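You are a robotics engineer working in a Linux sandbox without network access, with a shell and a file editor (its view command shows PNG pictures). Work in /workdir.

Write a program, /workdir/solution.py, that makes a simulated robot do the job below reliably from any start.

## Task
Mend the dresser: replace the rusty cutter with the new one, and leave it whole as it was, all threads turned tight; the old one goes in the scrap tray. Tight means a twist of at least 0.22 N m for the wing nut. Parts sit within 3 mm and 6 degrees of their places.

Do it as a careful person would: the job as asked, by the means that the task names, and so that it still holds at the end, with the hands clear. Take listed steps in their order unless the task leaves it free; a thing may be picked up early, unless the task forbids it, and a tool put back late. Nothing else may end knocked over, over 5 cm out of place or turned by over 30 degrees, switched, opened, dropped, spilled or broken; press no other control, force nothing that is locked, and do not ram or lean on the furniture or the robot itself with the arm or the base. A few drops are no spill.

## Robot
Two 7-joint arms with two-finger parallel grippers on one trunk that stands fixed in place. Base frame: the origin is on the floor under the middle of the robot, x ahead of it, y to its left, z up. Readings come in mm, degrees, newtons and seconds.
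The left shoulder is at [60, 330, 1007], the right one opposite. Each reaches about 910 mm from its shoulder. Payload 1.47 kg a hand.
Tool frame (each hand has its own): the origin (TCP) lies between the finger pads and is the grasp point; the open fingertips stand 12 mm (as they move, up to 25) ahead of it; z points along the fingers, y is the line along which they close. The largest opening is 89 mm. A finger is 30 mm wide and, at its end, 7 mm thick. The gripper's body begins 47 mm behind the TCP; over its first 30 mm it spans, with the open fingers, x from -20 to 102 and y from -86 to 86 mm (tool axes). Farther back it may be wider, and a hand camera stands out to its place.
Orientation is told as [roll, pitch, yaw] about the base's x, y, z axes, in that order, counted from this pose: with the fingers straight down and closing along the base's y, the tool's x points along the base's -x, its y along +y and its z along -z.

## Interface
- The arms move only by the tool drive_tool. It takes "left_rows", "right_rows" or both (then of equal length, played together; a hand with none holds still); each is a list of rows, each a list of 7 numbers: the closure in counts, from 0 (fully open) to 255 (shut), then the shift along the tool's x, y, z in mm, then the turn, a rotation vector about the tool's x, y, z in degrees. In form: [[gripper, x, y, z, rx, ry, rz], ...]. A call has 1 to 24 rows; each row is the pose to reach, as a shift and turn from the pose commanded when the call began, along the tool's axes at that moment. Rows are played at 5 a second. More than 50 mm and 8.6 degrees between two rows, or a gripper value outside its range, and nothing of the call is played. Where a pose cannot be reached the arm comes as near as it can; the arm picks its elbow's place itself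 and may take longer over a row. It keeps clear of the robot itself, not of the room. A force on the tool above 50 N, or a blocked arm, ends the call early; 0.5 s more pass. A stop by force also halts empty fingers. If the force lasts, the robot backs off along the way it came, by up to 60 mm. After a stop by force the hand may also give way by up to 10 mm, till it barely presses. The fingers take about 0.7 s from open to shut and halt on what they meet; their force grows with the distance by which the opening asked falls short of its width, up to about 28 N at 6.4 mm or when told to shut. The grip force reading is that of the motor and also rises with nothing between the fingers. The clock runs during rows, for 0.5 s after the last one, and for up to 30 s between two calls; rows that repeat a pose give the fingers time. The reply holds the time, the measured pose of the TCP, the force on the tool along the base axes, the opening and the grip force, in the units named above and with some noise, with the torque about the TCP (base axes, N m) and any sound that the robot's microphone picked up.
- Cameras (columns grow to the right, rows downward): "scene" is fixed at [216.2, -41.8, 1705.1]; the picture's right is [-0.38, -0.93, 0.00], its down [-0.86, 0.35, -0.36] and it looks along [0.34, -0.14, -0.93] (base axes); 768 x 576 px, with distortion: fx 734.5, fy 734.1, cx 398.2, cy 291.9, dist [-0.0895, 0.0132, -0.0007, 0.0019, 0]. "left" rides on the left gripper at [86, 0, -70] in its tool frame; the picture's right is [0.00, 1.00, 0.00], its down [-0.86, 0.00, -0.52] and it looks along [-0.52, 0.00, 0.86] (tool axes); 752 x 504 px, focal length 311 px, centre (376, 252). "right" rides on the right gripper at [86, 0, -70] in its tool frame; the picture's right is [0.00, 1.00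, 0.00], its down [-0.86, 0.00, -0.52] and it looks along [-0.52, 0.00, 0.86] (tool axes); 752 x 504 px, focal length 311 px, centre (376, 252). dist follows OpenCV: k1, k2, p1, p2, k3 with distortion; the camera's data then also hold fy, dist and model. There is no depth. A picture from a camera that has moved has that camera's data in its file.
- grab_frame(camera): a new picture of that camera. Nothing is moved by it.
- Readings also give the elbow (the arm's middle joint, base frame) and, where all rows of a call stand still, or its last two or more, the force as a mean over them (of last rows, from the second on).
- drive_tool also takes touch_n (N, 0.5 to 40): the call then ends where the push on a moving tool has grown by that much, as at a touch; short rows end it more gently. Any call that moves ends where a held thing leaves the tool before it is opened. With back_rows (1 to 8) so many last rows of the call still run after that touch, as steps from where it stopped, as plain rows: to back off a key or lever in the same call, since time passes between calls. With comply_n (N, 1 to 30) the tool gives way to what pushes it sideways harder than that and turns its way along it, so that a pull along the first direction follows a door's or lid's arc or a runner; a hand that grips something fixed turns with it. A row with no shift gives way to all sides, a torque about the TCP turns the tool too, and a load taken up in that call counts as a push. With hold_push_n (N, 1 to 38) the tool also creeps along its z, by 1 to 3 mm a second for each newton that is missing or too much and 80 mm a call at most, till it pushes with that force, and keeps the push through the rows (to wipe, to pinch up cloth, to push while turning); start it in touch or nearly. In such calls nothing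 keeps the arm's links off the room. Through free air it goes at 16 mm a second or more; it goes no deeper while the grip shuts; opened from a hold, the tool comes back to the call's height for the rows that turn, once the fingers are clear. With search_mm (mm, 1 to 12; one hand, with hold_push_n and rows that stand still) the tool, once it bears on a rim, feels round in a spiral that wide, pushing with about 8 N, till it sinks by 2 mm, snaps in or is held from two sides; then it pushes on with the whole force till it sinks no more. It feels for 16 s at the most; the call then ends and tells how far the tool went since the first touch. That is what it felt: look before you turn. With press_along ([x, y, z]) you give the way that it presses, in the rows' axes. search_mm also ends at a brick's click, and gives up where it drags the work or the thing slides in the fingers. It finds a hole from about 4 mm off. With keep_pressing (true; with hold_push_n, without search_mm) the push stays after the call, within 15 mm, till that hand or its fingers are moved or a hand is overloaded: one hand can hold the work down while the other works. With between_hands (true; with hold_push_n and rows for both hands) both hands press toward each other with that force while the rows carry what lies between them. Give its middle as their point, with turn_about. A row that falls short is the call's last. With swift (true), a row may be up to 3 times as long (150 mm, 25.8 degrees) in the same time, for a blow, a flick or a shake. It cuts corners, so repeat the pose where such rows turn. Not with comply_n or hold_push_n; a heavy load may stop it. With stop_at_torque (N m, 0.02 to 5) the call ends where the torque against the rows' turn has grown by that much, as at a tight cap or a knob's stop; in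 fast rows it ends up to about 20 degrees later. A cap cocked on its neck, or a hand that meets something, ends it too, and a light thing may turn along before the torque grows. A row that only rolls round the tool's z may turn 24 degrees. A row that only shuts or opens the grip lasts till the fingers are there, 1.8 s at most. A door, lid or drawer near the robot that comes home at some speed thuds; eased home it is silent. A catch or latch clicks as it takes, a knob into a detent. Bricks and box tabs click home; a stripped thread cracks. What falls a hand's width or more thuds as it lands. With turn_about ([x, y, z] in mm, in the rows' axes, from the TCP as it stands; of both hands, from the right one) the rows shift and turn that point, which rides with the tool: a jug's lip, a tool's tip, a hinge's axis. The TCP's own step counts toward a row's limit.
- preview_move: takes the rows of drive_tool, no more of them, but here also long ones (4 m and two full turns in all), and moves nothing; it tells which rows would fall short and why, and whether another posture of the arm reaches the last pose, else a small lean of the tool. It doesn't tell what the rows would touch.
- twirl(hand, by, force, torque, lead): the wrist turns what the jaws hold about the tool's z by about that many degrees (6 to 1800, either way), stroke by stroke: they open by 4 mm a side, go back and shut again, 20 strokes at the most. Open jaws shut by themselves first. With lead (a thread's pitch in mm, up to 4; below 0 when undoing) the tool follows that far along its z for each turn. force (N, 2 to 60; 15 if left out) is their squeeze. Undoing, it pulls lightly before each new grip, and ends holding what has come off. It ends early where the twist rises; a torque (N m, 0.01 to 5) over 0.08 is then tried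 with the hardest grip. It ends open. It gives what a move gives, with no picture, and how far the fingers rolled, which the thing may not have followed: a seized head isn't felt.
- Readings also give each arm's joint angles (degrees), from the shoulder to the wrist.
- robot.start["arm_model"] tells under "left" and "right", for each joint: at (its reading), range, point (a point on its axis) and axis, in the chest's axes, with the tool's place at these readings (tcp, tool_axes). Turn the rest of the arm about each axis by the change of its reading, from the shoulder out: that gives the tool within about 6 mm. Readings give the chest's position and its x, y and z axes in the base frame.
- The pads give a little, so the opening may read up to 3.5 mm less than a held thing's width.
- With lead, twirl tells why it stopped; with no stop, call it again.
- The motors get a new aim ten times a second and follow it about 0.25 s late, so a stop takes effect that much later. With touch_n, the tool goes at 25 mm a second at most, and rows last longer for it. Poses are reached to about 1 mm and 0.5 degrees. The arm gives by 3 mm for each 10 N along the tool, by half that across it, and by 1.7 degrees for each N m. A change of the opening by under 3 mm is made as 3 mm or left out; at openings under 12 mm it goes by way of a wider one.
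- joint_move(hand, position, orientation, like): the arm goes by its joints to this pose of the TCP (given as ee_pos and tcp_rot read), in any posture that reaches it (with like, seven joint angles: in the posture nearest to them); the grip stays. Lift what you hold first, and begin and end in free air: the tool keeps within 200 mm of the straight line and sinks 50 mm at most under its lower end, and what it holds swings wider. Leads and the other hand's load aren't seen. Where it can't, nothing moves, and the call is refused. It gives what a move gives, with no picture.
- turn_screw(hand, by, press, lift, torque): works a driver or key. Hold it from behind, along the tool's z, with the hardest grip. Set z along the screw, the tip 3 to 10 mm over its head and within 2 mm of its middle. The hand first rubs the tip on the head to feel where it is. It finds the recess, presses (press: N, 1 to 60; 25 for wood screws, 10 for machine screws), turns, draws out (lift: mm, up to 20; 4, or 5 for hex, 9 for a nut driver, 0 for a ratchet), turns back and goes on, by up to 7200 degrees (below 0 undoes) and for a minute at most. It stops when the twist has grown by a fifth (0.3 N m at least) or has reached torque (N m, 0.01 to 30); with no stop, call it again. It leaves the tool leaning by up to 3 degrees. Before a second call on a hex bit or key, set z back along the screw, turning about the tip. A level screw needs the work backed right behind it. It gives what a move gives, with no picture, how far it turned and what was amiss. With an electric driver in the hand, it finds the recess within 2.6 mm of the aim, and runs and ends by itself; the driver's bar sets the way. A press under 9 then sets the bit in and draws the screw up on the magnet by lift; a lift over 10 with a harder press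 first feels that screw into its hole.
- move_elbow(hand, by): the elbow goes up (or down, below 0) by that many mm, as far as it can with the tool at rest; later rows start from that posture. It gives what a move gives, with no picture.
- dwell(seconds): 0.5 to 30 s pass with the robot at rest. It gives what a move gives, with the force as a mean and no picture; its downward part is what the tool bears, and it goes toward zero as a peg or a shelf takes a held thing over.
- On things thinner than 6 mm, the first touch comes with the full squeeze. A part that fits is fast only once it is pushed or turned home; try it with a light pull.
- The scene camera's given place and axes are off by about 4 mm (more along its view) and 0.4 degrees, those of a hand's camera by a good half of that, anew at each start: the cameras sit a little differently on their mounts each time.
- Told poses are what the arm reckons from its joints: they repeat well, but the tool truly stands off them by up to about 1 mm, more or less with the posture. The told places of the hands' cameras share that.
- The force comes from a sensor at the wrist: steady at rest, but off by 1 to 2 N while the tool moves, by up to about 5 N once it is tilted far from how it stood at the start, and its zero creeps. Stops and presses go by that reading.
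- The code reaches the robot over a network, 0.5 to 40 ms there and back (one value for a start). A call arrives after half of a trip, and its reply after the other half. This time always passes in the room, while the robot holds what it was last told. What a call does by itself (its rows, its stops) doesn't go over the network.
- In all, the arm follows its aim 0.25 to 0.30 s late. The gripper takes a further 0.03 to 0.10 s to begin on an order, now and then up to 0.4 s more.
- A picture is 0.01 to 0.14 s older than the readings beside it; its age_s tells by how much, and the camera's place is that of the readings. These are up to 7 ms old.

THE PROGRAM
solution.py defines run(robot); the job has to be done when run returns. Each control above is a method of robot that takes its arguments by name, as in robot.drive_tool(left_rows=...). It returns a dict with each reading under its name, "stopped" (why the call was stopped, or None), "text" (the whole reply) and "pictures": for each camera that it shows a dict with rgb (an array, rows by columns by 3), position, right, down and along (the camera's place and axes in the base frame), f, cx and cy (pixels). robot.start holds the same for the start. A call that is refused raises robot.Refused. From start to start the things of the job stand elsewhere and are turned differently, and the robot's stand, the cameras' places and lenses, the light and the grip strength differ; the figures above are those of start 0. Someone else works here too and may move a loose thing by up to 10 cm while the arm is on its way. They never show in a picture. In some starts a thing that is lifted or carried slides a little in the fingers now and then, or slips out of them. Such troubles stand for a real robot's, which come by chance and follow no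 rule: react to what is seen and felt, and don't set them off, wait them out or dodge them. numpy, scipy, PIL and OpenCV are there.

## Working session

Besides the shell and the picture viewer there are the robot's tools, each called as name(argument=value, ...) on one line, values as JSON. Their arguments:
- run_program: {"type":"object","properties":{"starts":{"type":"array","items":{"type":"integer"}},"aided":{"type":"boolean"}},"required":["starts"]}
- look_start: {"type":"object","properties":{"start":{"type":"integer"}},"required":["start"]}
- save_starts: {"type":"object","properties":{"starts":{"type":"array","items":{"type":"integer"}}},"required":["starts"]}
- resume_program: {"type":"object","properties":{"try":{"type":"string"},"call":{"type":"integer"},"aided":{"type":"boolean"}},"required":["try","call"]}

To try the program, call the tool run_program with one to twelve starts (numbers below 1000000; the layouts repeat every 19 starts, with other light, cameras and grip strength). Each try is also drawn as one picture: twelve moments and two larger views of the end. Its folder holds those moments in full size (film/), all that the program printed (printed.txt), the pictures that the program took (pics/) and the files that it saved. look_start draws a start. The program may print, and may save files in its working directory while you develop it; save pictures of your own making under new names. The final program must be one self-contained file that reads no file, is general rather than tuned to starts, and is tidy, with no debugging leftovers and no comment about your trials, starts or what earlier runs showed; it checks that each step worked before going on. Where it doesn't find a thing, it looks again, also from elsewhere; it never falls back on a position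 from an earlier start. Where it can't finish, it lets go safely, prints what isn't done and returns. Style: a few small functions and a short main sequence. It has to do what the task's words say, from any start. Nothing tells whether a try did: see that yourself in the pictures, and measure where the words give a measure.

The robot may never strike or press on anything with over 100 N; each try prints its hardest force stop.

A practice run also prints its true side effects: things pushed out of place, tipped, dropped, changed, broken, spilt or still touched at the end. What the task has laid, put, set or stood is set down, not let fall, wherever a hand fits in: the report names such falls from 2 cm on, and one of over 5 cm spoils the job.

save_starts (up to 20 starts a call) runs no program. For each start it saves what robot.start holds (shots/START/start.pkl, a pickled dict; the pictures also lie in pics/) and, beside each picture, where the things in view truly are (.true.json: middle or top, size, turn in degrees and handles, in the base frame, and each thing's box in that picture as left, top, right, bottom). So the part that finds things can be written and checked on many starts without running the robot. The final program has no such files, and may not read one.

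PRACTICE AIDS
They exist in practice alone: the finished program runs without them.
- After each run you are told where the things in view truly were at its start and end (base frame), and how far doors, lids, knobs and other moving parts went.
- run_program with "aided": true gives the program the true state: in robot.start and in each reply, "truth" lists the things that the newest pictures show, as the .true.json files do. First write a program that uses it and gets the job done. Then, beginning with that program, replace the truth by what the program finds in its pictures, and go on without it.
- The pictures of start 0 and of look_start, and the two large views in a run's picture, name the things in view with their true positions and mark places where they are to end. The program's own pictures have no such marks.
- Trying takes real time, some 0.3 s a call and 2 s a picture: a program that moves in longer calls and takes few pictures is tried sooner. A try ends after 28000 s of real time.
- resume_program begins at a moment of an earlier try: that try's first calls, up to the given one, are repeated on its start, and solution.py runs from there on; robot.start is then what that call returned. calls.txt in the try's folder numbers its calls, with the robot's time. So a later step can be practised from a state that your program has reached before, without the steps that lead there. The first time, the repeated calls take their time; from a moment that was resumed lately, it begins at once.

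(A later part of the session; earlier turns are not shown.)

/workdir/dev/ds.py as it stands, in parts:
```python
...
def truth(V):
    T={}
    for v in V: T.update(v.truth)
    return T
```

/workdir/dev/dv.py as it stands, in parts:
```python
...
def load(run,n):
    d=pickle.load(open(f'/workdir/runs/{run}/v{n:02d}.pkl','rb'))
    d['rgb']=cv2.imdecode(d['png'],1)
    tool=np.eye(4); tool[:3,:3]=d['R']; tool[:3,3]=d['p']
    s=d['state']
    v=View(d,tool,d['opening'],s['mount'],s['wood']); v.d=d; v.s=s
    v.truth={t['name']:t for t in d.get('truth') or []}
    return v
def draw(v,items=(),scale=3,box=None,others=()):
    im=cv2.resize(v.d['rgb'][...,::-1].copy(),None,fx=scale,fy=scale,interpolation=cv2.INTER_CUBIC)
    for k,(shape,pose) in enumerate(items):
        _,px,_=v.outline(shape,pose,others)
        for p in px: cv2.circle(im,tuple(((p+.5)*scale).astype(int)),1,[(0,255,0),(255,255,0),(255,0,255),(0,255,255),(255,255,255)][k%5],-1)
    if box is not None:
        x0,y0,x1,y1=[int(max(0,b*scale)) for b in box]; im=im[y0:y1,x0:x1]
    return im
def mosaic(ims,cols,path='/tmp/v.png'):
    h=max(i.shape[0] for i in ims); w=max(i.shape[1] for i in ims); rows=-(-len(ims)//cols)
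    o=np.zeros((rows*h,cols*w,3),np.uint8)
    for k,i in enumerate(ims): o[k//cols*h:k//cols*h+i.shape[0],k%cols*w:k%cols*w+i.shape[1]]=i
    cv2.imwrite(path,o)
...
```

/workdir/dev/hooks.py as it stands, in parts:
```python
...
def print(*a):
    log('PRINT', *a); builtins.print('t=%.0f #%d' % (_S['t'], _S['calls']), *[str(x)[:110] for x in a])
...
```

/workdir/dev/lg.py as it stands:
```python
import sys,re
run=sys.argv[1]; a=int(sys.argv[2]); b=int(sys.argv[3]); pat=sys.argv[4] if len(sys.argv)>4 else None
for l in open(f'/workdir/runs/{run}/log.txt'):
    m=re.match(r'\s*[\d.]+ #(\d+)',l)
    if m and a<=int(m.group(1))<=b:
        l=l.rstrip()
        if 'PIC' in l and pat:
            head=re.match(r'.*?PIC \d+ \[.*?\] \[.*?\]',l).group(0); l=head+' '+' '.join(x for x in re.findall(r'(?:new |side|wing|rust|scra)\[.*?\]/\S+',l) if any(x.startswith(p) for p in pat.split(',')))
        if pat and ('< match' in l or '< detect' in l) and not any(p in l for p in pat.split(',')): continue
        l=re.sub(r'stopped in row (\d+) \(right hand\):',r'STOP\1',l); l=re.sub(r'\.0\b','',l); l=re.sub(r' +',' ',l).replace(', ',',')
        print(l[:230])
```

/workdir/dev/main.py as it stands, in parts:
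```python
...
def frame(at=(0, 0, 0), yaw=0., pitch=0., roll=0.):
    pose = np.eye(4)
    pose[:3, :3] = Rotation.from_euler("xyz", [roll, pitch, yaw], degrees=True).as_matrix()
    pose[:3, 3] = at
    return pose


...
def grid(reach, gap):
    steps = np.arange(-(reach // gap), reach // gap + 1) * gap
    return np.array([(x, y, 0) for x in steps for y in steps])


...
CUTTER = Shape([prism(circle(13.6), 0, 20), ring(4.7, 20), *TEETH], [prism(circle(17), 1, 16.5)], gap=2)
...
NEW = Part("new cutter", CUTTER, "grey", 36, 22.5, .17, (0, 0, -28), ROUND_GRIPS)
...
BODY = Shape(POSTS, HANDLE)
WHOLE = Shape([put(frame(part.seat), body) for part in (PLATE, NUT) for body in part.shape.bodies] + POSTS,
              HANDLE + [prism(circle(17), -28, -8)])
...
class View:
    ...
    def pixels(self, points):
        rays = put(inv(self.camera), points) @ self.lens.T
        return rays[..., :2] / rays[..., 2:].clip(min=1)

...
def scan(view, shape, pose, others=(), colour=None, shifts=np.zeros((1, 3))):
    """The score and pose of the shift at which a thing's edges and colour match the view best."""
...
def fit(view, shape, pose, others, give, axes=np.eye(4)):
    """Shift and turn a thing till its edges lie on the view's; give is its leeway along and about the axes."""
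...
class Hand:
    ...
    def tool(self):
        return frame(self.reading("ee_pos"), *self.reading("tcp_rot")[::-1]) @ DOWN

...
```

```bash
cd /workdir/runs; python3 ../dev/lg.py 015_start6 130 150 wing | cut -c1-150; echo; grep -h "calibrate" 015_start*/log.txt | awk 'NR%2==0' | cut -c1-100; cd ../dev; python3 - <<'E'
from dv import *
for k in [0,1,2,3,4,6,7,8,9,10,11,12]:
    run=f'015_start{k}'
    s=load(run,6).s; D=s['dresser']; out=[]
    for n in range(1,6):
        v=load(run,n); v.mount=s['mount']
        p=fit(v,WHOLE,scan(v,WHOLE,D,shifts=grid(5,1))[1],(),[5,5,0,0,0,5]); out.append('%s %.2f'%((p[:2,3]-D[:2,3]).round(1),scan(v,WHOLE,p)[0]))
    t=v.truth['wing nut']['centre']
    print(k,'est-true',(D[:3,3]-[t[0],t[1],832]).round(1),s['mount'].round(1),'|',' '.join(out))
E
```

```text
 260.8 #130 . joint [610.4,-180.7,895.5] [-0.1,-0.3,-90.2] F [0.1,-0.3,-1] M -0.01 o 30 el -153
 261.8 #131 . drive [610.4,-180.8,881.5] [-0.2,-0.1,-90] F [0,-0.4,-1.5] M -0.01 o 30 el -151
 261.8 #132 PIC 16 [610.4,-180.8,881.5] [-0.2,-0.1,-90] wing[490,-49,770]/-73/0
 261.8 #132 grasp [ -0.5 0.8 -26.2 0.2 1.3 0. ] mount [-1.4 -1.7 3.2 -0.1 -0. 0.1]
 263.1 #133 . drive [609.9,-180.7,877.6] [0,-1.2,-90] F [-0.1,-0.1,-1] M 0 o 30 el -146
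 267 #134 . drive {'touch_n': 6} [610.2,-180.3,850.8] [0,-0.8,-89.9] F [-0.2,-0.3,-0.2] M 0 o 30 el -143 STOP16 the force on the tool changed by as mu
 268.1 #135 . drive [610.3,-180.2,850.8] [-0.2,-1.3,-89.9] F [0,-0.4,0.1] M 0 o 43.5 el -141
 269.7 #136 . drive [610.5,-180.1,895.4] [-0.1,-1.3,-89.9] F [-0.1,-0.4,0.1] M 0 o 43.5 el -151
 269.7 #137 PIC 17 [610.5,-180.1,895.4] [-0.1,-1.3,-89.9] wing[490,-49,770]/-73/0
 269.7 #137 < seated . side plate = True
 269.7 #137 > screw_on .
 269.7 #137 > take . wing nut
 269.7 #137 < choose_grip . wing nut <[491. -49.3 760. ] y-73.3 t0.1> = (<[491. -49.3 787.1] y-73.3 t0>,33,17,True)
 271.4 #138 . joint [490.7,-49.4,894.6] [0,0,-73.3] F [0.1,-0.5,0.4] M 0 o 43.5 el -130
 271.4 #138 < choose_grip . wing nut <[491. -49.3 760. ] y-73.3 t0.1> = (<[491. -49.3 787.1] y-73.3 t0>,33,17,True)
 271.4 #139 PIC 18 [490.7,-49.4,894.6] [0,0,-73.3] wing[490,-49,770]/-73/0
 271.4 #139 < match . wing nut = (0.72,<[491. -49.3 760. ] y-73.4 t0.1>)
 271.4 #139 < choose_grip . wing nut <[491. -49.3 760. ] y-73.4 t0.1> = (<[491. -49.3 787.1] y-73.4 t0>,33,17,True)
 273.9 #140 . drive [490.7,-49.3,894.3] [-0.1,0,-73.3] F [-0.1,-0.3,0] M 0 o 32.4 el -130
 278.9 #141 . drive {'touch_n': 6} [490.8,-49.2,786.9] [-0.2,0,-73.3] F [-0.2,-0.4,-0.2] M 0 o 32.4 el -100
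 278.9 #142 PIC 19 [490.8,-49.2,786.9] [-0.2,0,-73.3] wing[490,-49,770]/-73/0
 278.9 #142 < match . wing nut = (0.74,<[490.6 -48.7 760. ] y-73.4 t0.1>)
 280.4 #143 . drive [490.9,-49.1,786.7] [-0.1,0,-73.3] F [-0.1,-0.3,0] M 0 o 16.7 el -100
 284.6 #144 . drive [491.3,-49.6,895.2] [-0.1,0,-73.3] F [-0.1,-0.2,-0.4] M 0.01 o 16.7 el -132
 284.6 #144 < take = True
 284.6 #144 > thread_on . wing nut 7.50
 285.9 #145 . joint [611.5,-199.8,894.3] [-0.3,0.4,-89.8] F [0,-0.1,-0.4] M 0 o 16.7 el -149
 286.9 #146 . drive [610.9,-199.1,881.5] [-0.2,0.4,-89.8] F [-0.1,-0.2,-0.1] M 0 o 16.7 el -146
 286.9 #147 PIC 20 [610.9,-199.1,881.5] [-0.2,0.4,-89.8] wing[611,-199,866]/-99/1
 286.9 #147 < match . wing nut = (0.58,<[ 611.6 -200. 854.5] y-98.7 t1.8>)
 286.9 #147 grasp [ 1.1 0.8 -27. 0.3 1.4 -8.9] mount [-1.4 -1.7 3.2 -0.1 -0. 0.1]
 288.2 #148 . drive [609.6,-197.6,878.2] [-0.5,-1.3,-81] F [-0.1,-0.5,0] M 0 o 16.7 el -144
 290.4 #149 . drive {'touch_n': 6} [610.2,-197.8,865.7] [-0.4,-1.3,-81.1] F [-0.1,-0.8,5.1] M 0.02 o 16.7 el -143
 293.9 #150 . drive {'stop_at_torque': 0.15} [610.1,-197.3,864.7] [0.3,1.2,99.1] F [-2.2,-0.2,5.6] M 0.02 o 16.7 el -91

  37.1 #18   < calibrate = (<[ 610.6 -146.7  832.3] y-90.3 t0.0>, (., ., ., ., .))
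  37.3 #18   < calibrate = (<[ 611.2 -147.8  832.9] y-89.8 t0.0>, (., ., ., ., .))
  46.3 #18   < calibrate = (<[ 610.7 -199.4  832. ] y-89.9 t0.0>, (., ., ., ., .))
  41.9 #18   < calibrate = (<[ 608.7 -197.2  832.4] y-90.0 t0.0>, (., ., ., ., .))
  39.8 #18   < calibrate = (<[ 510.8 -248.7  831.8] y-89.9 t0.0>, (., ., ., ., .))
  40.5 #19   < calibrate = (<[ 559.3 -247.   831.2] y-89.7 t0.0>, (., ., ., ., .))
  36.4 #18   < calibrate = (<[ 610.9 -197.5  831.9] y-90.6 t0.0>, (., ., ., ., .))
  37.1 #18   < calibrate = (<[ 509.2 -148.2  831.9] y-90.1 t0.0>, (., ., ., ., .))
  42.9 #18   < calibrate = (<[ 610.7 -198.7  832. ] y-89.9 t0.0>, (., ., ., ., .))
  37.1 #18   < calibrate = (<[ 610.8 -200.1  832.4] y-89.9 t0.0>, (., ., ., ., .))
  36.9 #18   < calibrate = (<[ 708.1 -147.3  830.7] y-89.9 t0.0>, (., ., ., ., .))
  40.5 #18   < calibrate = (<[ 561.6 -248.5  831.8] y-89.8 t0.0>, (., ., ., ., .))
0 est-true [0.6 1.3 0.3] [-0.1 -1.5  1.2  0.   0.1  0.1] | [-0.6 -0.2] 0.57 [0.  0.6] 0.69 [-0.1 -0.2] 0.64 [0. 0.] 0.79 [0. 0.] 0.73
1 est-true [1.2 0.2 0.9] [-0.3  0.5  1.1 -0.1 -0.1  0.2] | [-1.  -0.2] 0.54 [0.3 0.9] 0.67 [ 0.2 -0.2] 0.62 [-0.   0.5] 0.80 [ 0. -0.] 0.78
2 est-true [-0.7  1.  -0.8] [ 1.   0.2 -0.7  0.1  0.  -0.1] | [-0.1 -0.3] 0.54 [-0.2 -0.2] 0.64 [ 0.1 -0.4] 0.63 [-0.   0.1] 0.73 [-0.   0.1] 0.73
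3 est-true [ 0.9  0.5 -0.1] [ 1.9 -1.2  1.4 -0.2  0.4  0.3] | [ 0.3 -0.4] 0.55 [0.5 0.3] 0.68 [0.6 0.4] 0.64 [-0.2  0.8] 0.82 [-0.1 -0.1] 0.77
4 est-true [-0.8 -0.2 -0.1] [ 0.  -0.1  0.4  0.   0.3  0.1] | [-0.1 -0.6] 0.61 [ 0.2 -0.3] 0.60 [ 0.5 -0.6] 0.66 [-0.1  0.1] 0.80 [-0.1  0.2] 0.73
6 est-true [ 0.7 -0.7  0. ] [-1.4 -1.7  3.2 -0.1 -0.   0.1] | [-0.6 -0.2] 0.53 [0.2 0.5] 0.68 [ 0.2 -0.3] 0.63 [-0.1  0.2] 0.76 [-0.  0.] 0.74
7 est-true [ 0.8 -2.1  0.4] [ 0.3  0.7 -1.4  0.1 -0.  -0. ] | [-0.1 -0.2] 0.55 [0.1 0.4] 0.66 [ 0.4 -0.4] 0.63 [-0.1  0. ] 0.76 [-0.   0.1] 0.69
8 est-true [-1.9  0.7 -1.3] [ 0.7  1.6 -1.6  0.2  0.2 -0.2] | [0.2 0.6] 0.55 [ 0.2 -0.1] 0.58 [ 0.1 -0.2] 0.61 [-0. -0.] 0.76 [-0.  0.] 0.69
9 est-true [ 1.6 -0.5 -0.2] [-3.3  0.4  0.3  0.2 -0.  -0.2] | [0.7 0. ] 0.55 [-0.7 -0.4] 0.68 [-0.2 -0. ] 0.62 [-0.  0.] 0.77 [0.1 0.1] 0.74
10 est-true [ 0.7 -1.4 -0. ] [ 1.4 -0.8 -1.4  0.3 -0.3 -0.1] | [0.1 0.1] 0.56 [0.3 0.2] 0.66 [ 0.4 -0.4] 0.64 [-0.1  0. ] 0.78 [-0.   0.2] 0.69
11 est-true [-1.3  0.8  0.4] [-2.6  0.7 -5.6  0.1 -0.   0.1] | [0.1 0.4] 0.55 [0.3 0.1] 0.68 [-0.  -0.2] 0.64 [-0.  -0.2] 0.76 [-0.  -0.2] 0.73
12 est-true [ 0.8 -0.7 -0.2] [-0.8  0.6  1.8 -0.3  0.   0. ] | [-0.2 -0.2] 0.53 [ 0.1 -0. ] 0.69 [ 0.1 -0.4] 0.58 [ 0. -0.] 0.81 [-0.   0.1] 0.74
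```

```bash
cd /workdir/dev; python3 - <<'E'
from dv import *
ims=[]
for n,items in ((4,None),(15,None),(16,None)):
    v=load('015_start3',n); s=load('015_start3',15).s; v.mount=s['mount']; D=s['dresser']
    it=[(WHOLE,D)] if n==4 else [(BODY,D)]
    if n==16: it.append((CUTTER,D@frame(NEW.seat)))
    c=v.pixels(D[:3,3]); box=(c[0]-90,c[1]-130,c[0]+90,c[1]+130)
    ims.append(draw(v,it,3,box))
    if n>4:
        oth=[(CUTTER,D@frame(NEW.seat))] if n==16 else [(CUTTER,v.tool@s['grasp'])]
        p=fit(v,BODY,scan(v,BODY,D,oth,shifts=grid(5,.5))[1],oth,[5,5,0,0,0,5]); print(n,p[:3,3],scan(v,BODY,p,oth)[0], v.tool[:3,3])
mosaic(ims,3)
E
```

```text
15 [ 610.77 -195.57  831.9 ] 0.8952837779985529 [ 610.3 -197.2  882.5]
16 [ 610.67 -195.18  831.9 ] 0.8004790649067779 [ 610.6 -195.3  895.1]
```

View /tmp/v.png

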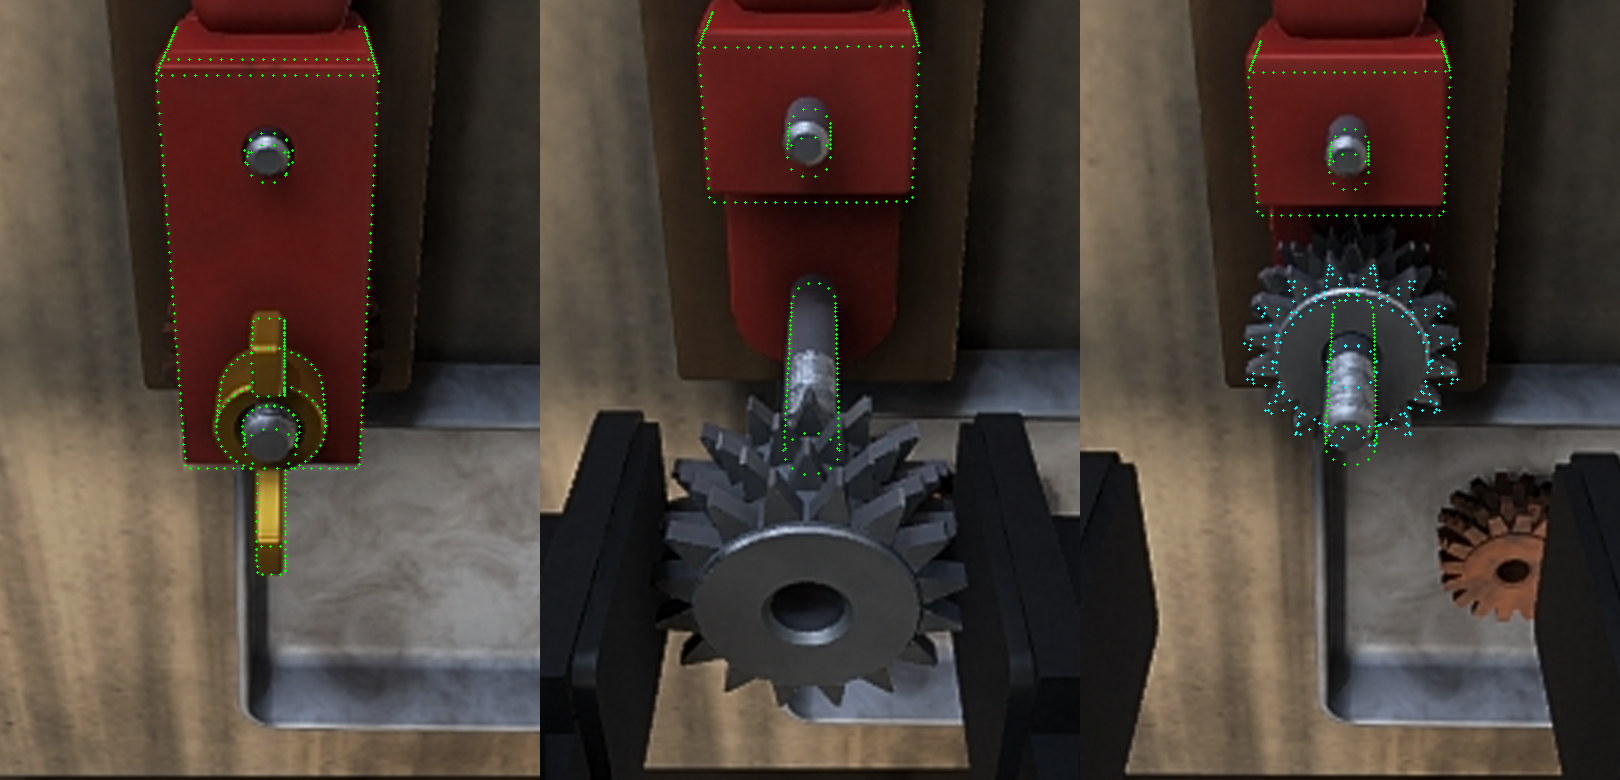

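```bash
cd /workdir/runs; python3 ../dev/lg.py 015_start6 149 176 wing | grep -v "o 5" | cut -c1-130; for k in 0 2 4 7 8 9 10 11 12; do echo "start $k: $(sed -n '/> thread_on . wing/,$p' 015_start$k/log.txt | grep -c stop_at_torque) strokes; $(sed -n '/> thread_on . wing/,$p' 015_start$k/log.txt | grep 'touch_n' | tail -1| sed 's/ \+/ /g' | cut -c1-130)"; sed -n '/> thread_on . wing/,$p' 015_start$k/log.txt | sed -n '/torque grew/,$p' | grep -o "M [-0-9.]*" | tr -d 'M\n'; echo; done; grep -h "search_mm" 015_start*/log.txt | wc -l
```

```text
 290.4 #149 . drive {'touch_n': 6} [610.2,-197.8,865.7] [-0.4,-1.3,-81.1] F [-0.1,-0.8,5.1] M 0.02 o 16.7 el -143
 293.9 #150 . drive {'stop_at_torque': 0.15} [610.1,-197.3,864.7] [0.3,1.2,99.1] F [-2.2,-0.2,5.6] M 0.02 o 16.7 el -91
 299.4 #153 . drive [610,-197.1,862.4] [-0.3,-1.4,-80.9] F [0.7,-0.2,0.2] M 0.03 o 16.7 el -145
 302.9 #154 . drive {'stop_at_torque': 0.15} [610.1,-197.7,861.7] [0.3,1.4,98.5] F [2.9,-1.7,0] M 0.02 o 16.5 el -90
 308.1 #157 . drive [609.7,-197.5,861.4] [-0.2,-1.4,-80.8] F [0.6,-0.3,0] M 0.02 o 16.5 el -143
 311.6 #158 . drive {'stop_at_torque': 0.15} [609.9,-197.5,860.6] [0.4,1.3,98.9] F [-0.8,-0.3,-0.1] M 0.02 o 16.5 el -91
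 316.7 #161 . drive [609.8,-196.7,861] [-0.2,-1.3,-80.9] F [-0.1,-0.2,0] M 0.01 o 16.5 el -141
 320.2 #162 . drive {'stop_at_torque': 0.15} [610.2,-197.9,860.5] [0.3,1.6,98.6] F [2.7,-2.4,0] M 0.02 o 16.5 el -90
 325.3 #165 . drive [610.1,-197.2,860.1] [-0.5,-1.4,-81.2] F [0.4,-0.2,0.2] M 0.02 o 16.5 el -141
 328.9 #166 . drive {'stop_at_torque': 0.15} [610.1,-197.6,859.3] [0.4,1.3,99] F [2.7,-1,0.3] M 0.04 o 16.5 el -89
 333.9 #169 . drive [610.1,-197.2,859.3] [-0.4,-1.5,-80.9] F [1.5,0.6,0.1] M -0.01 o 16.5 el -139
 337.5 #170 . drive {'stop_at_torque': 0.15} [610.1,-197.5,858.1] [0.3,1.4,99.1] F [0.2,-0.5,0.1] M -0.02 o 16.5 el -89
 342.5 #173 . drive [609.9,-196.8,858.5] [-0.4,-1.2,-80.9] F [2,0.1,0.2] M -0.01 o 16.5 el -139
 346.1 #174 . drive {'stop_at_torque': 0.15} [610,-197.7,857.8] [0.3,1.6,98.7] F [2.1,-2.3,0.3] M 0.03 o 16.5 el -88
start 0: 13 strokes;  344.0 #180 . drive {'touch_n': 6} [609.9, -149.0, 866.8] [0.1, 0.5, -90.1] F [0.3, 0.6, 0.4] M 0.01 o 16.8 el -142 stopped in row
 -0.12 0.12 0.13 0.17 0.21 0.24 0.32 0.31 0.6 0.01 0.02
start 2: 13 strokes;  341.0 #175 . drive {'touch_n': 6} [559.8, -248.1, 865.4] [-0.6, -2.2, -90.4] F [-0.2, -1.3, 0.4] M 0.01 o 16.9 el -144 stopped in
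 -0.14 0.09 0.11 0.14 0.16 0.25 0.26 0.34 0.51 0.0 0.0
start 4: 13 strokes;  320.0 #165 . drive {'touch_n': 6} [510.4, -147.6, 866.3] [-0.2, -0.4, -90.3] F [0.0, 0.0, 0.8] M 0.03 o 16.8 el -134 stopped in r
 -0.11 0.09 0.09 0.09 0.15 0.22 0.21 0.28 0.58 0.01 0.0
start 7: 13 strokes;  331.9 #172 . drive {'touch_n': 6} [611.7, -198.3, 873.0] [-0.5, -2.7, -90.2] F [-0.7, -0.4, -0.4] M 0.0 o 16.8 el -147 stopped in
 -0.11 0.1 0.1 0.12 0.14 0.22 0.28 0.39 0.0 0.0
start 8: 13 strokes;  296.1 #158 . drive {'touch_n': 6} [708.9, -146.8, 865.5] [0.0, -1.4, -90.5] F [-0.2, -0.8, 0.5] M -0.01 o 16.8 el -185 stopped in
 -0.11 0.07 0.16 0.23 0.27 0.23 0.4 0.01 0.01
start 9: 13 strokes;  341.0 #175 . drive {'touch_n': 6} [560.8, -247.4, 871.2] [-0.3, 0.0, -90.1] F [-0.8, 0.0, -0.3] M -0.02 o 16.8 el -152 stopped in
 -0.11 0.09 -0.02 0.09 0.12 0.14 0.22 0.19 0.41 -0.01 -0.02
start 10: 13 strokes;  298.5 #152 . drive {'touch_n': 6} [610.1, -199.5, 866.5] [0.1, -0.3, -89.8] F [-0.5, 0.3, 0.4] M 0.0 o 16.8 el -137 stopped in ro
 -0.15 0.1 0.15 0.16 0.22 0.25 0.42 -0.02 -0.02
start 11: 13 strokes;  332.5 #166 . drive {'touch_n': 6} [610.3, -194.9, 867.4] [0.2, -0.7, -90.8] F [-0.4, 0.1, 0.5] M -0.01 o 16.8 el -141 stopped in 
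 -0.08 0.08 0.14 0.16 0.19 0.23 0.3 0.33 0.57 -0.01 -0.01
start 12: 13 strokes;  306.1 #156 . drive {'touch_n': 6} [509.9, -247.7, 866.2] [0.0, -1.5, -90.3] F [-0.5, -0.8, 0.2] M 0.03 o 16.8 el -147 stopped in 
 -0.08 0.09 0.1 0.1 0.15 0.17 0.27 0.21 0.5 0.02 0.02
8
```

```bash
cd /workdir/runs; python3 ../dev/lg.py 015_start2 135 147 side | cut -c1-160; echo; python3 ../dev/lg.py 015_start7 80 92 wing | cut -c1-160; echo; python3 ../dev/lg.py 015_start9 91 100 side | cut -c1-160
```

```text
 265.6 #135 PIC 15 [418.6,-77.3,785.9] [0,0.1,-74.8] side[420,-78,764]/-75/0
 265.6 #135 < match . side plate = (0.87,<[418.8 -77.7 759.2] y-74.7 t0.1>)
 267.3 #136 . drive [418.3,-77.5,785.1] [0,0.1,-74.8] F [-0.5,-0.6,0.5] M 0.01 o 29.9 el -123
 271 #137 . drive [418.5,-77.1,878] [0.1,0.1,-74.8] F [-0.1,-0.4,0] M 0 o 0 el -156 STOP17 the held thing left the tool; the commanded pose is now the measured 
 271 #137 PRINT Setback: the side plate slipped from the fingers
 271 #137 > recover .
 272.3 #138 . drive [418.6,-77.2,878] [0.1,0.1,-74.8] F [0.2,-0.5,-0.1] M 0.01 o 40 el -156
 273.3 #139 . drive [418.7,-77.4,894.3] [0.1,0.1,-74.8] F [0.1,-0.3,-0.3] M 0.01 o 40 el -161
 273.3 #139 > mount . side plate
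 273.3 #139 > take . side plate
 275.4 #140 . joint [509.1,-295.3,1008.7] [0,0.1,-89.4] F [-0.4,-0.4,0] M 0.02 o 40 el -184
 277.5 #141 . drive [509.7,-296.8,1008.7] [0,0,-89.7] F [0.1,-0.3,-0.2] M 0 o 88.6 el -185
 277.5 #142 PIC 16 [509.7,-296.8,1008.7] [0,0,-89.7] side[419,-91,764]/-76/0
 277.5 #142 < detect . . side plate = (0,None)
 281.2 #143 . joint [559.2,-297.1,1008.9] [-0.1,0.1,-89.7] F [-0.4,-0.3,0.4] M 0.01 o 88.6 el -190
 281.2 #144 PIC 17 [559.2,-297.1,1008.9] [-0.1,0.1,-89.7] side[419,-91,764]/-76/0
 281.2 #144 < detect . . side plate = (0,None)
 287.9 #145 . joint [499.5,-197.4,1009.3] [-0.1,0.2,90.3] F [0.4,-0.4,0.2] M 0.01 o 88.6 el -166
 287.9 #146 PIC 18 [499.5,-197.4,1009.3] [-0.1,0.2,90.3] side[419,-91,764]/-76/0
 287.9 #146 < match . side plate = (0.87,<[418.4 -90.4 759.2] y-75.5 t0>)
 287.9 #146 < detect . . side plate = (0.87,<[418.4 -90.4 759.2] y-75.5 t0>)
 287.9 #146 < choose_grip . side plate <[418.4 -90.4 759.2] y-75.5 t0> = (<[418.4 -90.4 785.5] y104.5 t0>,46,30,True)
 291.1 #147 . joint [417.9,-90.4,893.9] [-0.1,-0.1,104.5] F [0.3,-0.6,-0.2] M 0.02 o 88.6 el -153
 291.1 #147 < choose_grip . side plate <[418.4 -90.4 759.2] y-75.5 t0> = (<[418.4 -90.4 785.5] y104.5 t0>,46,30,True)

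 155 #80 . drive [610.9,-198.5,870.2] [0,0.2,-89.5] F [-0.5,2.8,-1.1] M 0 o 16.8 el -222
 155.8 #81 . drive [610.6,-198.6,868.8] [0.1,0.2,-89.6] F [0.8,3.1,0.1] M 0 o 16.8 el -222
 155.8 #81 < comes_free . = True
 157.8 #82 . drive [611.4,-200,895.6] [0,0.1,-89.9] F [-0.3,0,-0.3] M -0.01 o 16.8 el -226
 157.8 #82 < free_spot . = [ 450.8 -210.4 760.4]
 157.8 #82 > set_down . [ 450.8 -210.4 760.4]
 160.2 #83 . joint [450.2,-208.8,895.5] [0.1,0.3,-90] F [-0.6,0.3,0.2] M 0 o 16.8 el -162
 163.2 #84 . drive {'touch_n': 6} [450.6,-209.2,833.3] [0,0.2,-90] F [-0.1,0.1,0.2] M 0 o 0 el -159 STOP13 the held thing left the tool; the commanded pose is n
 163.2 #84 PRINT Setback: the wing nut slipped from the fingers
 163.2 #84 > recover .
 164.6 #85 . drive [450.3,-209,833.1] [0,0.2,-90] F [-0.4,-0.3,0] M 0 o 40.2 el -159
 166.5 #86 . drive [450,-209.2,895.3] [0.1,0.2,-90] F [-0.5,0.4,-0.1] M -0.02 o 40.2 el -163
 166.5 #86 > take . wing nut
 168 #87 . joint [561,-250.6,1011] [0,0.2,-89.7] F [-0.4,-0.6,0.3] M -0.01 o 40.2 el -184
 169.4 #88 . drive [560.6,-250.3,1010.5] [0.2,-0.2,-89.7] F [-0.2,-0.2,0.3] M -0.01 o 88.9 el -183
 169.4 #89 PIC 6 [560.6,-250.3,1010.5] [0.2,-0.2,-89.7] wing[451,-210,770]/61/0
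 169.4 #89 < match . wing nut = (0.63,<[ 451.9 -212.3 760.4] y61.3 t0>)
 169.4 #89 < match . wing nut = (-0.15,<[ 822. -418.8 760.4] y117.8 t0>)
 169.4 #89 < detect . . wing nut = (0.63,<[ 451.9 -212.3 760.4] y61.3 t0>)
 169.4 #89 < choose_grip . wing nut <[ 451.9 -212.3 760.4] y61.3 t0> = (<[ 451.9 -212.3 787.5] y-118.7 t0>,33,17,True)
 172.7 #90 . joint [451.1,-212.5,895.9] [0.1,-0.1,-119] F [-0.1,0.3,0.1] M 0 o 88.9 el -159
 172.7 #90 < choose_grip . wing nut <[ 451.9 -212.3 760.4] y61.3 t0> = (<[ 451.9 -212.3 787.5] y-118.7 t0>,33,17,True)
 172.7 #91 PIC 7 [451.1,-212.5,895.9] [0.1,-0.1,-119] wing[451,-210,770]/61/0
 172.7 #91 < match . wing nut = (0.66,<[ 451.4 -212.5 760.4] y61.6 t0>)
 172.7 #91 < choose_grip . wing nut <[ 451.4 -212.5 760.4] y61.6 t0> = (<[ 451.4 -212.5 787.5] y-118.4 t0>,33,17,True)
 174.7 #92 . joint [451.5,-212.3,896] [0,-0.2,-118.3] F [-0.1,0.1,0] M 0 o 88.9 el -160

 180.9 #91 . drive {'touch_n': 6} [561.6,-230.4,849.9] [0,-0.1,-89.6] F [0.2,0.5,0.3] M -0.01 o 45.5 el -143
 182.1 #92 . drive [560.4,-230.5,849.7] [-0.3,-0.1,-89.7] F [-2.5,-0.2,0] M -0.03 o 30 el -143
 184.2 #93 . drive [561.4,-230.1,894.7] [-0.1,-0.1,-89.6] F [0.1,0.1,-1.3] M -0.01 o 30 el -153
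 184.2 #93 < take = True
 184.2 #93 < free_spot . = [420.7 -49.1 759.8]
 184.2 #93 > set_down . [420.7 -49.1 759.8]
 186.4 #94 . joint [420.2,-50.4,895] [0.2,-0.3,-59.8] F [0,0,-0.1] M -0.01 o 0 el -153 stopped (right hand): the held thing left the tool; the commanded pose is
 186.4 #94 PRINT Setback: the side plate slipped from the fingers
 186.4 #94 > recover .
 187.7 #95 . drive [420.2,-50.4,895] [0.2,-0.3,-59.8] F [0.2,0.2,-0.2] M -0.01 o 39.9 el -153
 187.7 #95 > take . side plate
 189 #96 . joint [511.9,-299.3,1010.2] [0,0.3,-89.6] F [-0.2,0.2,-0.3] M -0.01 o 39.9 el -186
 190.3 #97 . drive [511.9,-298.7,1010] [0.1,0.3,-89.9] F [0,0.3,0] M -0.01 o 88.8 el -186
 190.3 #98 PIC 7 [511.9,-298.7,1010] [0.1,0.3,-89.9] side[417,-47,764]/-56/0
 190.3 #98 < detect . . side plate = (0,None)
 192.4 #99 . joint [561.9,-298.5,1009.8] [0,-0.2,-89.9] F [0.2,0.1,0] M -0.01 o 88.8 el -190
 192.4 #100 PIC 8 [561.9,-298.5,1009.8] [0,-0.2,-89.9] side[417,-47,764]/-56/0
 192.4 #100 < detect . . side plate = (0,None)
```

```bash
cd /workdir/dev; python3 lg.py 015_start8 205 216 wing | cut -c1-130;  python3 lg.py 015_start8 19 23 wing | cut -c1-130; cat > ../solution.py <<'E'
import numpy as np
def run(robot):
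    def step(a,c=255):
        r=robot.drive_tool(right_rows=[[c,0,0,0,0,0,a]]*4)
        ms=[r['right_moment'][2]]+[robot.dwell(seconds=.5)['right_moment'][2] for _ in range(2)]
        snd=[l for l in r['text'].split('\n') if 'sound' in l or 'heard' in l or 'crack' in l]
        return r,ms,snd
    out=[]
    for i in range(30):
        r,m,s=step(-3); out.append('%.0f:%.2f'%(r['right_tcp_rot'][2],np.mean(m)))
    print('undo',' '.join(out)); print(m, r['text']); out=[]
    for i in range(70):
        r,m,s=step(3); out.append('%.0f:%.2f%s'%(r['right_tcp_rot'][2],np.mean(m),s or ''))
        if np.mean(m)>2.5 or r['stopped']: break
    print('tighten',' '.join(out))
E
```

```text
 399.5 #205 . drive [708.4,-145.8,857.7] [0.3,-1.3,-90.2] F [0,0,0.4] M 0.01 o 53.5 el -177
 400.8 #206 . drive [708.9,-145.8,858.1] [0.3,-1.3,-90.5] F [-0.1,0.2,0.2] M 0.03 o 16.3 el -178
 402.3 #207 . drive {'stop_at_torque': 0.15} [709.6,-146.4,858] [1,-0.9,-129.4] F [0.4,0.3,0.3] M -0.11 o 16.3 el -173 STOP5 the t
 404.1 #208 . drive [709.7,-146.4,858] [0.9,-1,-132.8] F [0.2,-0.4,0.1] M 0.07 o 16.3 el -172
 405.8 #209 . drive [709.7,-146.5,858] [0.9,-1,-136.7] F [0,-0.5,0.1] M 0.16 o 16.8 el -172
 407.6 #210 . drive [709.6,-146.6,858] [1.3,-0.7,-140.7] F [-0.4,0.5,0.1] M 0.23 o 16.8 el -171
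 409.4 #211 . drive [709.6,-146.6,858] [1.3,-0.7,-144.6] F [-1,0,0.6] M 0.27 o 17.2 el -170
 411.1 #212 . drive [709.7,-146.7,858] [1.3,-0.8,-148.3] F [-1.4,-0.2,0.8] M 0.23 o 17.2 el -170
 412.9 #213 . drive [709.6,-146.8,858] [1.4,-0.6,-152.2] F [0.9,-0.6,0.1] M 0.4 o 17.2 el -169
 414.2 #214 . drive [709.6,-146.8,857.9] [1.4,-0.6,-152.9] F [-0.2,0.3,-0.1] M 0.01 o 60.4 el -169
 415.6 #215 . drive [709.4,-146,893.8] [1.4,-0.6,-152.9] F [-0.3,0.5,0] M 0.01 o 60.4 el -177
 415.6 #216 PIC 21 [709.4,-146,893.8] [1.4,-0.6,-152.9] wing[710,-148,842]/51/0
 415.6 #216 < match . wing nut = (0.65,<[ 707.5 -148. 830.7] y50.4 t0>)
 415.6 #216 < seated . wing nut = True
 415.6 #216 PRINT The dresser is mended.
 415.6 #216 cpu 27.417475673000002
 42.8 #19 . joint [708.2,-147.2,893.2] [0.1,-0.1,90.1] F [0,0.1,-0.1] M 0 o 88.8 el -200
 44.1 #20 . drive [708.2,-147.3,893.5] [0,-0.1,90.1] F [0,0.1,0.1] M 0 o 54 el -200
 46.3 #21 . drive {'touch_n': 6} [708.2,-147.7,858.4] [0.1,-0.1,90.1] F [-0.1,0.1,0.4] M 0 o 54 el -192
 47.7 #22 . drive [708.8,-147.7,858.5] [0,-0.1,90.1] F [2.8,0.3,0.1] M -0.01 o 16.8 el -192
 50 #23 . drive [708.9,-147.2,858.8] [0.1,0,-89.7] F [2.7,0.8,-0.3] M -0.02 o 16.8 el -209
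```

resume_program(try="015_start8", call=213)

```text
start 8: the program ran to its end; ended at 754 s after 300 calls; force stops 0; side effects: wd nut is still touched; picture: runs/016_start8/film.png
truly, at the start (base frame, mm): new cutter middle [617.0, -172.0, 770.0], turned 61.0 degrees; side plate middle [710.0, -130.0, 828.0], turned -90.0 degrees; wing nut middle [710.0, -148.0, 842.0], turned -90.0 degrees; rusty cutter middle [710.0, -148.0, 814.0], turned -90.0 degrees; scrap tray top [720.0, -233.0, 764.0], turned 173.0 degrees; scrap tray middle [720.0, -233.0, 774.0], turned 173.0 degrees
truly, at the end (base frame, mm): new cutter middle [710.0, -148.0, 814.0], turned 22.0 degrees; side plate middle [710.0, -130.0, 828.0], turned -90.0 degrees; wing nut middle [710.0, -148.0, 842.0], turned 2.0 degrees; rusty cutter middle [720.0, -235.0, 774.0], turned -90.0 degrees; scrap tray top [720.0, -233.0, 764.0], turned 173.0 degrees; scrap tray middle [720.0, -233.0, 774.0], turned 173.0 degrees; leaflet middle [946.0, -142.0, 893.0], turned -86.0 degrees
undo -150:0.02 -147:-0.01 -144:-0.04 -141:-0.07 -138:-0.08 -135:-0.07 -132:-0.04 -129:-0.03 -126:-0.03 -123:0.00 -120:0.01 -117:0.00 -114:-0.02 -111:-0.08 -108:-0.07 -106:-0.18 -102:-0.19 -99:-0.16 -96:-0.13 -93:-0.10 -90:-0.09 -87:-0.07 -84:-0.05 -81:-0.05 -78:-0.04 -75:-0.04 -72:-0.04 -69:-0.03 -66:-0.04 -63:-0.03
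[-0.03, -0.02, -0.03] time: 513.2
left_ee_pos: [329.5, 379.6, 1120.0]
left_tcp_rot: [0.0, 0.0, 0.0]
left_wrist_force: [-0.5, 0.0, 0.1]
left_mean force: [-0.54, 0.04, 0.15]
left_moment: [0.0, -0.06, -0.01]
left_opening: 88.8
left_finger_force: 0.0
left_joint angles: [38.4, -46.5, -27.7, 123.7, -19.9, 98.8, -164.6]
left_elbow: [-65.9, 461.0, 1242.0]
right_ee_pos: [709.0, -146.6, 857.7]
right_tcp_rot: [-0.7, -1.3, -63.2]
right_wrist_force: [-4.1, -2.0, 0.6]
right_mean force: [-3.83, -1.95, 0.57]
right_moment: [-0.03, -0.02, -0.03]
right_opening: 16.8
right_finger_force: 23.1
right_joint angles: [-138.4, -58.1, 131.6, 61.9, 39.4, 75.7, -117.7]
right_elbow: [286.0, -182.1, 1132.1]
right joints allow a turn about the tool's z of: [300.0, -60.0]
chest position: [-0.1, -0.2, 1006.9]
chest axes: [[1.0, 0.0, 0.0001], [0.0, 1.0, 0.0001], [-0.0001, -0.0001, 1.0]]
tighten -66:0.02 -69:0.03 -72:0.05 -75:0.05 -78:0.06 -81:0.03 -84:0.06 -87:0.07 -90:0.07 -93:0.06 -96:0.07 -99:0.08 -102:0.10 -105:0.08 -108:0.07 -111:0.07 -114:0.06 -117:0.03 -120:0.03 -123:0.05 -126:0.09 -128:0.07 -132:0.12 -134:0.13 -138:0.16 -140:0.18 -143:0.18 -146:0.29 -149:0.35 -152:0.39 -155:0.36 -158:0.44 -161:0.59 -164:0.54 -167:0.67 -169:0.70 -172:0.77 -175:0.88 -178:0.91 179:0.94 176:0.97 173:0.97 170:0.96 167:0.98 164:1.01 161:1.12 158:1.13 155:1.16 153:1.23 148:0.92 146:0.91 143:0.84 139:0.79 136:0.87 133:0.81 130:0.80 127:0.73 124:0.69 121:0.68 118:0.58 115:0.58 111:0.52 108:0.45 105:0.43 102:0.42 99:0.21 95:0.20 93:0.26 89:0.30 86:0.37
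```

resume_program(try="015_start8", call=22)

```text
start 8: the program ran to its end; ended at 385 s after 300 calls; force stops 0; side effects: wd nut is still touched; picture: runs/017_start8/film.png
truly, at the start (base frame, mm): new cutter middle [617.0, -172.0, 770.0], turned 61.0 degrees; side plate middle [710.0, -130.0, 828.0], turned -90.0 degrees; wing nut middle [710.0, -148.0, 842.0], turned -90.0 degrees; rusty cutter middle [710.0, -148.0, 814.0], turned -90.0 degrees; scrap tray top [720.0, -233.0, 764.0], turned 173.0 degrees; scrap tray middle [720.0, -233.0, 774.0], turned 173.0 degrees
truly, at the end (base frame, mm): new cutter middle [617.0, -172.0, 770.0], turned 61.0 degrees; side plate middle [710.0, -130.0, 828.0], turned -90.0 degrees; wing nut middle [710.0, -148.0, 842.0], turned -161.0 degrees; rusty cutter middle [710.0, -148.0, 814.0], turned -90.0 degrees; scrap tray top [720.0, -233.0, 764.0], turned 173.0 degrees; scrap tray middle [720.0, -233.0, 774.0], turned 173.0 degrees; leaflet middle [946.0, -142.0, 893.0], turned -86.0 degrees; microfibre cloth middle [721.0, 279.0, 763.0], its own corners [[547.0, 440.0, 763.0], [562.0, 116.0, 764.0], [885.0, 125.0, 763.0], [870.0, 448.0, 765.0]], 100% lying open
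undo 93:-0.03 96:-0.03 99:-0.03 102:-0.02 105:-0.01 108:-0.02 111:-0.03 114:-0.02 117:-0.03 120:-0.00 123:-0.01 126:-0.00 129:-0.01 132:0.01 135:-0.03 138:-0.01 141:-0.01 144:0.00 147:-0.02 150:-0.01 153:0.01 156:-0.02 159:-0.02 162:0.01 165:-0.02 168:0.01 171:0.00 174:-0.01 177:0.01 180:-0.01
[-0.01, -0.01, 0.0] time: 147.9
left_ee_pos: [329.6, 379.8, 1119.9]
left_tcp_rot: [0.0, 0.0, 0.0]
left_wrist_force: [0.0, 0.2, -0.1]
left_mean force: [-0.09, 0.27, -0.05]
left_moment: [-0.02, -0.01, 0.0]
left_opening: 88.8
left_finger_force: 0.0
left_joint angles: [38.3, -46.5, -27.7, 123.7, -19.9, 98.8, -164.7]
left_elbow: [-65.9, 461.0, 1242.0]
right_ee_pos: [708.6, -147.3, 858.4]
right_tcp_rot: [0.2, 0.1, 179.8]
right_wrist_force: [0.0, 0.2, -0.1]
right_mean force: [-0.09, 0.23, -0.07]
right_moment: [0.01, 0.0, -0.01]
right_opening: 16.8
right_finger_force: 23.7
right_joint angles: [-146.2, -51.7, 148.6, 64.3, 25.5, 70.4, 4.2]
right_elbow: [289.0, -209.2, 1154.0]
right joints allow a turn about the tool's z of: [180.0, -190.0]
chest position: [0.0, -0.1, 1006.9]
chest axes: [[1.0, 0.0, 0.0], [0.0, 1.0, 0.0], [0.0, 0.0, 1.0]]
tighten 177:0.02 174:0.02 171:0.04 168:-0.01 165:0.02 162:0.02 159:0.01 156:0.01 153:0.02 150:0.02 147:0.01 144:0.05 142:0.03 138:0.01 135:0.04 132:0.02 129:0.02 126:0.04 123:0.04 120:0.02 118:0.03 114:0.03 111:0.01 108:0.03 105:0.04 102:0.03 99:0.00 96:0.04 93:0.05 90:0.05 87:0.06 84:0.05 82:0.06 78:0.06 75:0.02 72:0.03 69:0.06 66:0.06 63:0.07 60:0.07 57:0.07 54:0.08 51:0.10 48:0.11 46:0.14 43:0.20 40:0.21 37:0.23 34:0.29 31:0.43 28:0.44 25:0.46 22:0.48 19:0.55 16:0.61 14:0.76 11:0.78 8:0.81 5:0.86 2:0.91 -1:0.88 -4:0.95 -5:0.91 -5:0.93 -5:0.93 -6:0.91 -6:0.87 -6:0.75 -6:0.70 -6:0.61
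```

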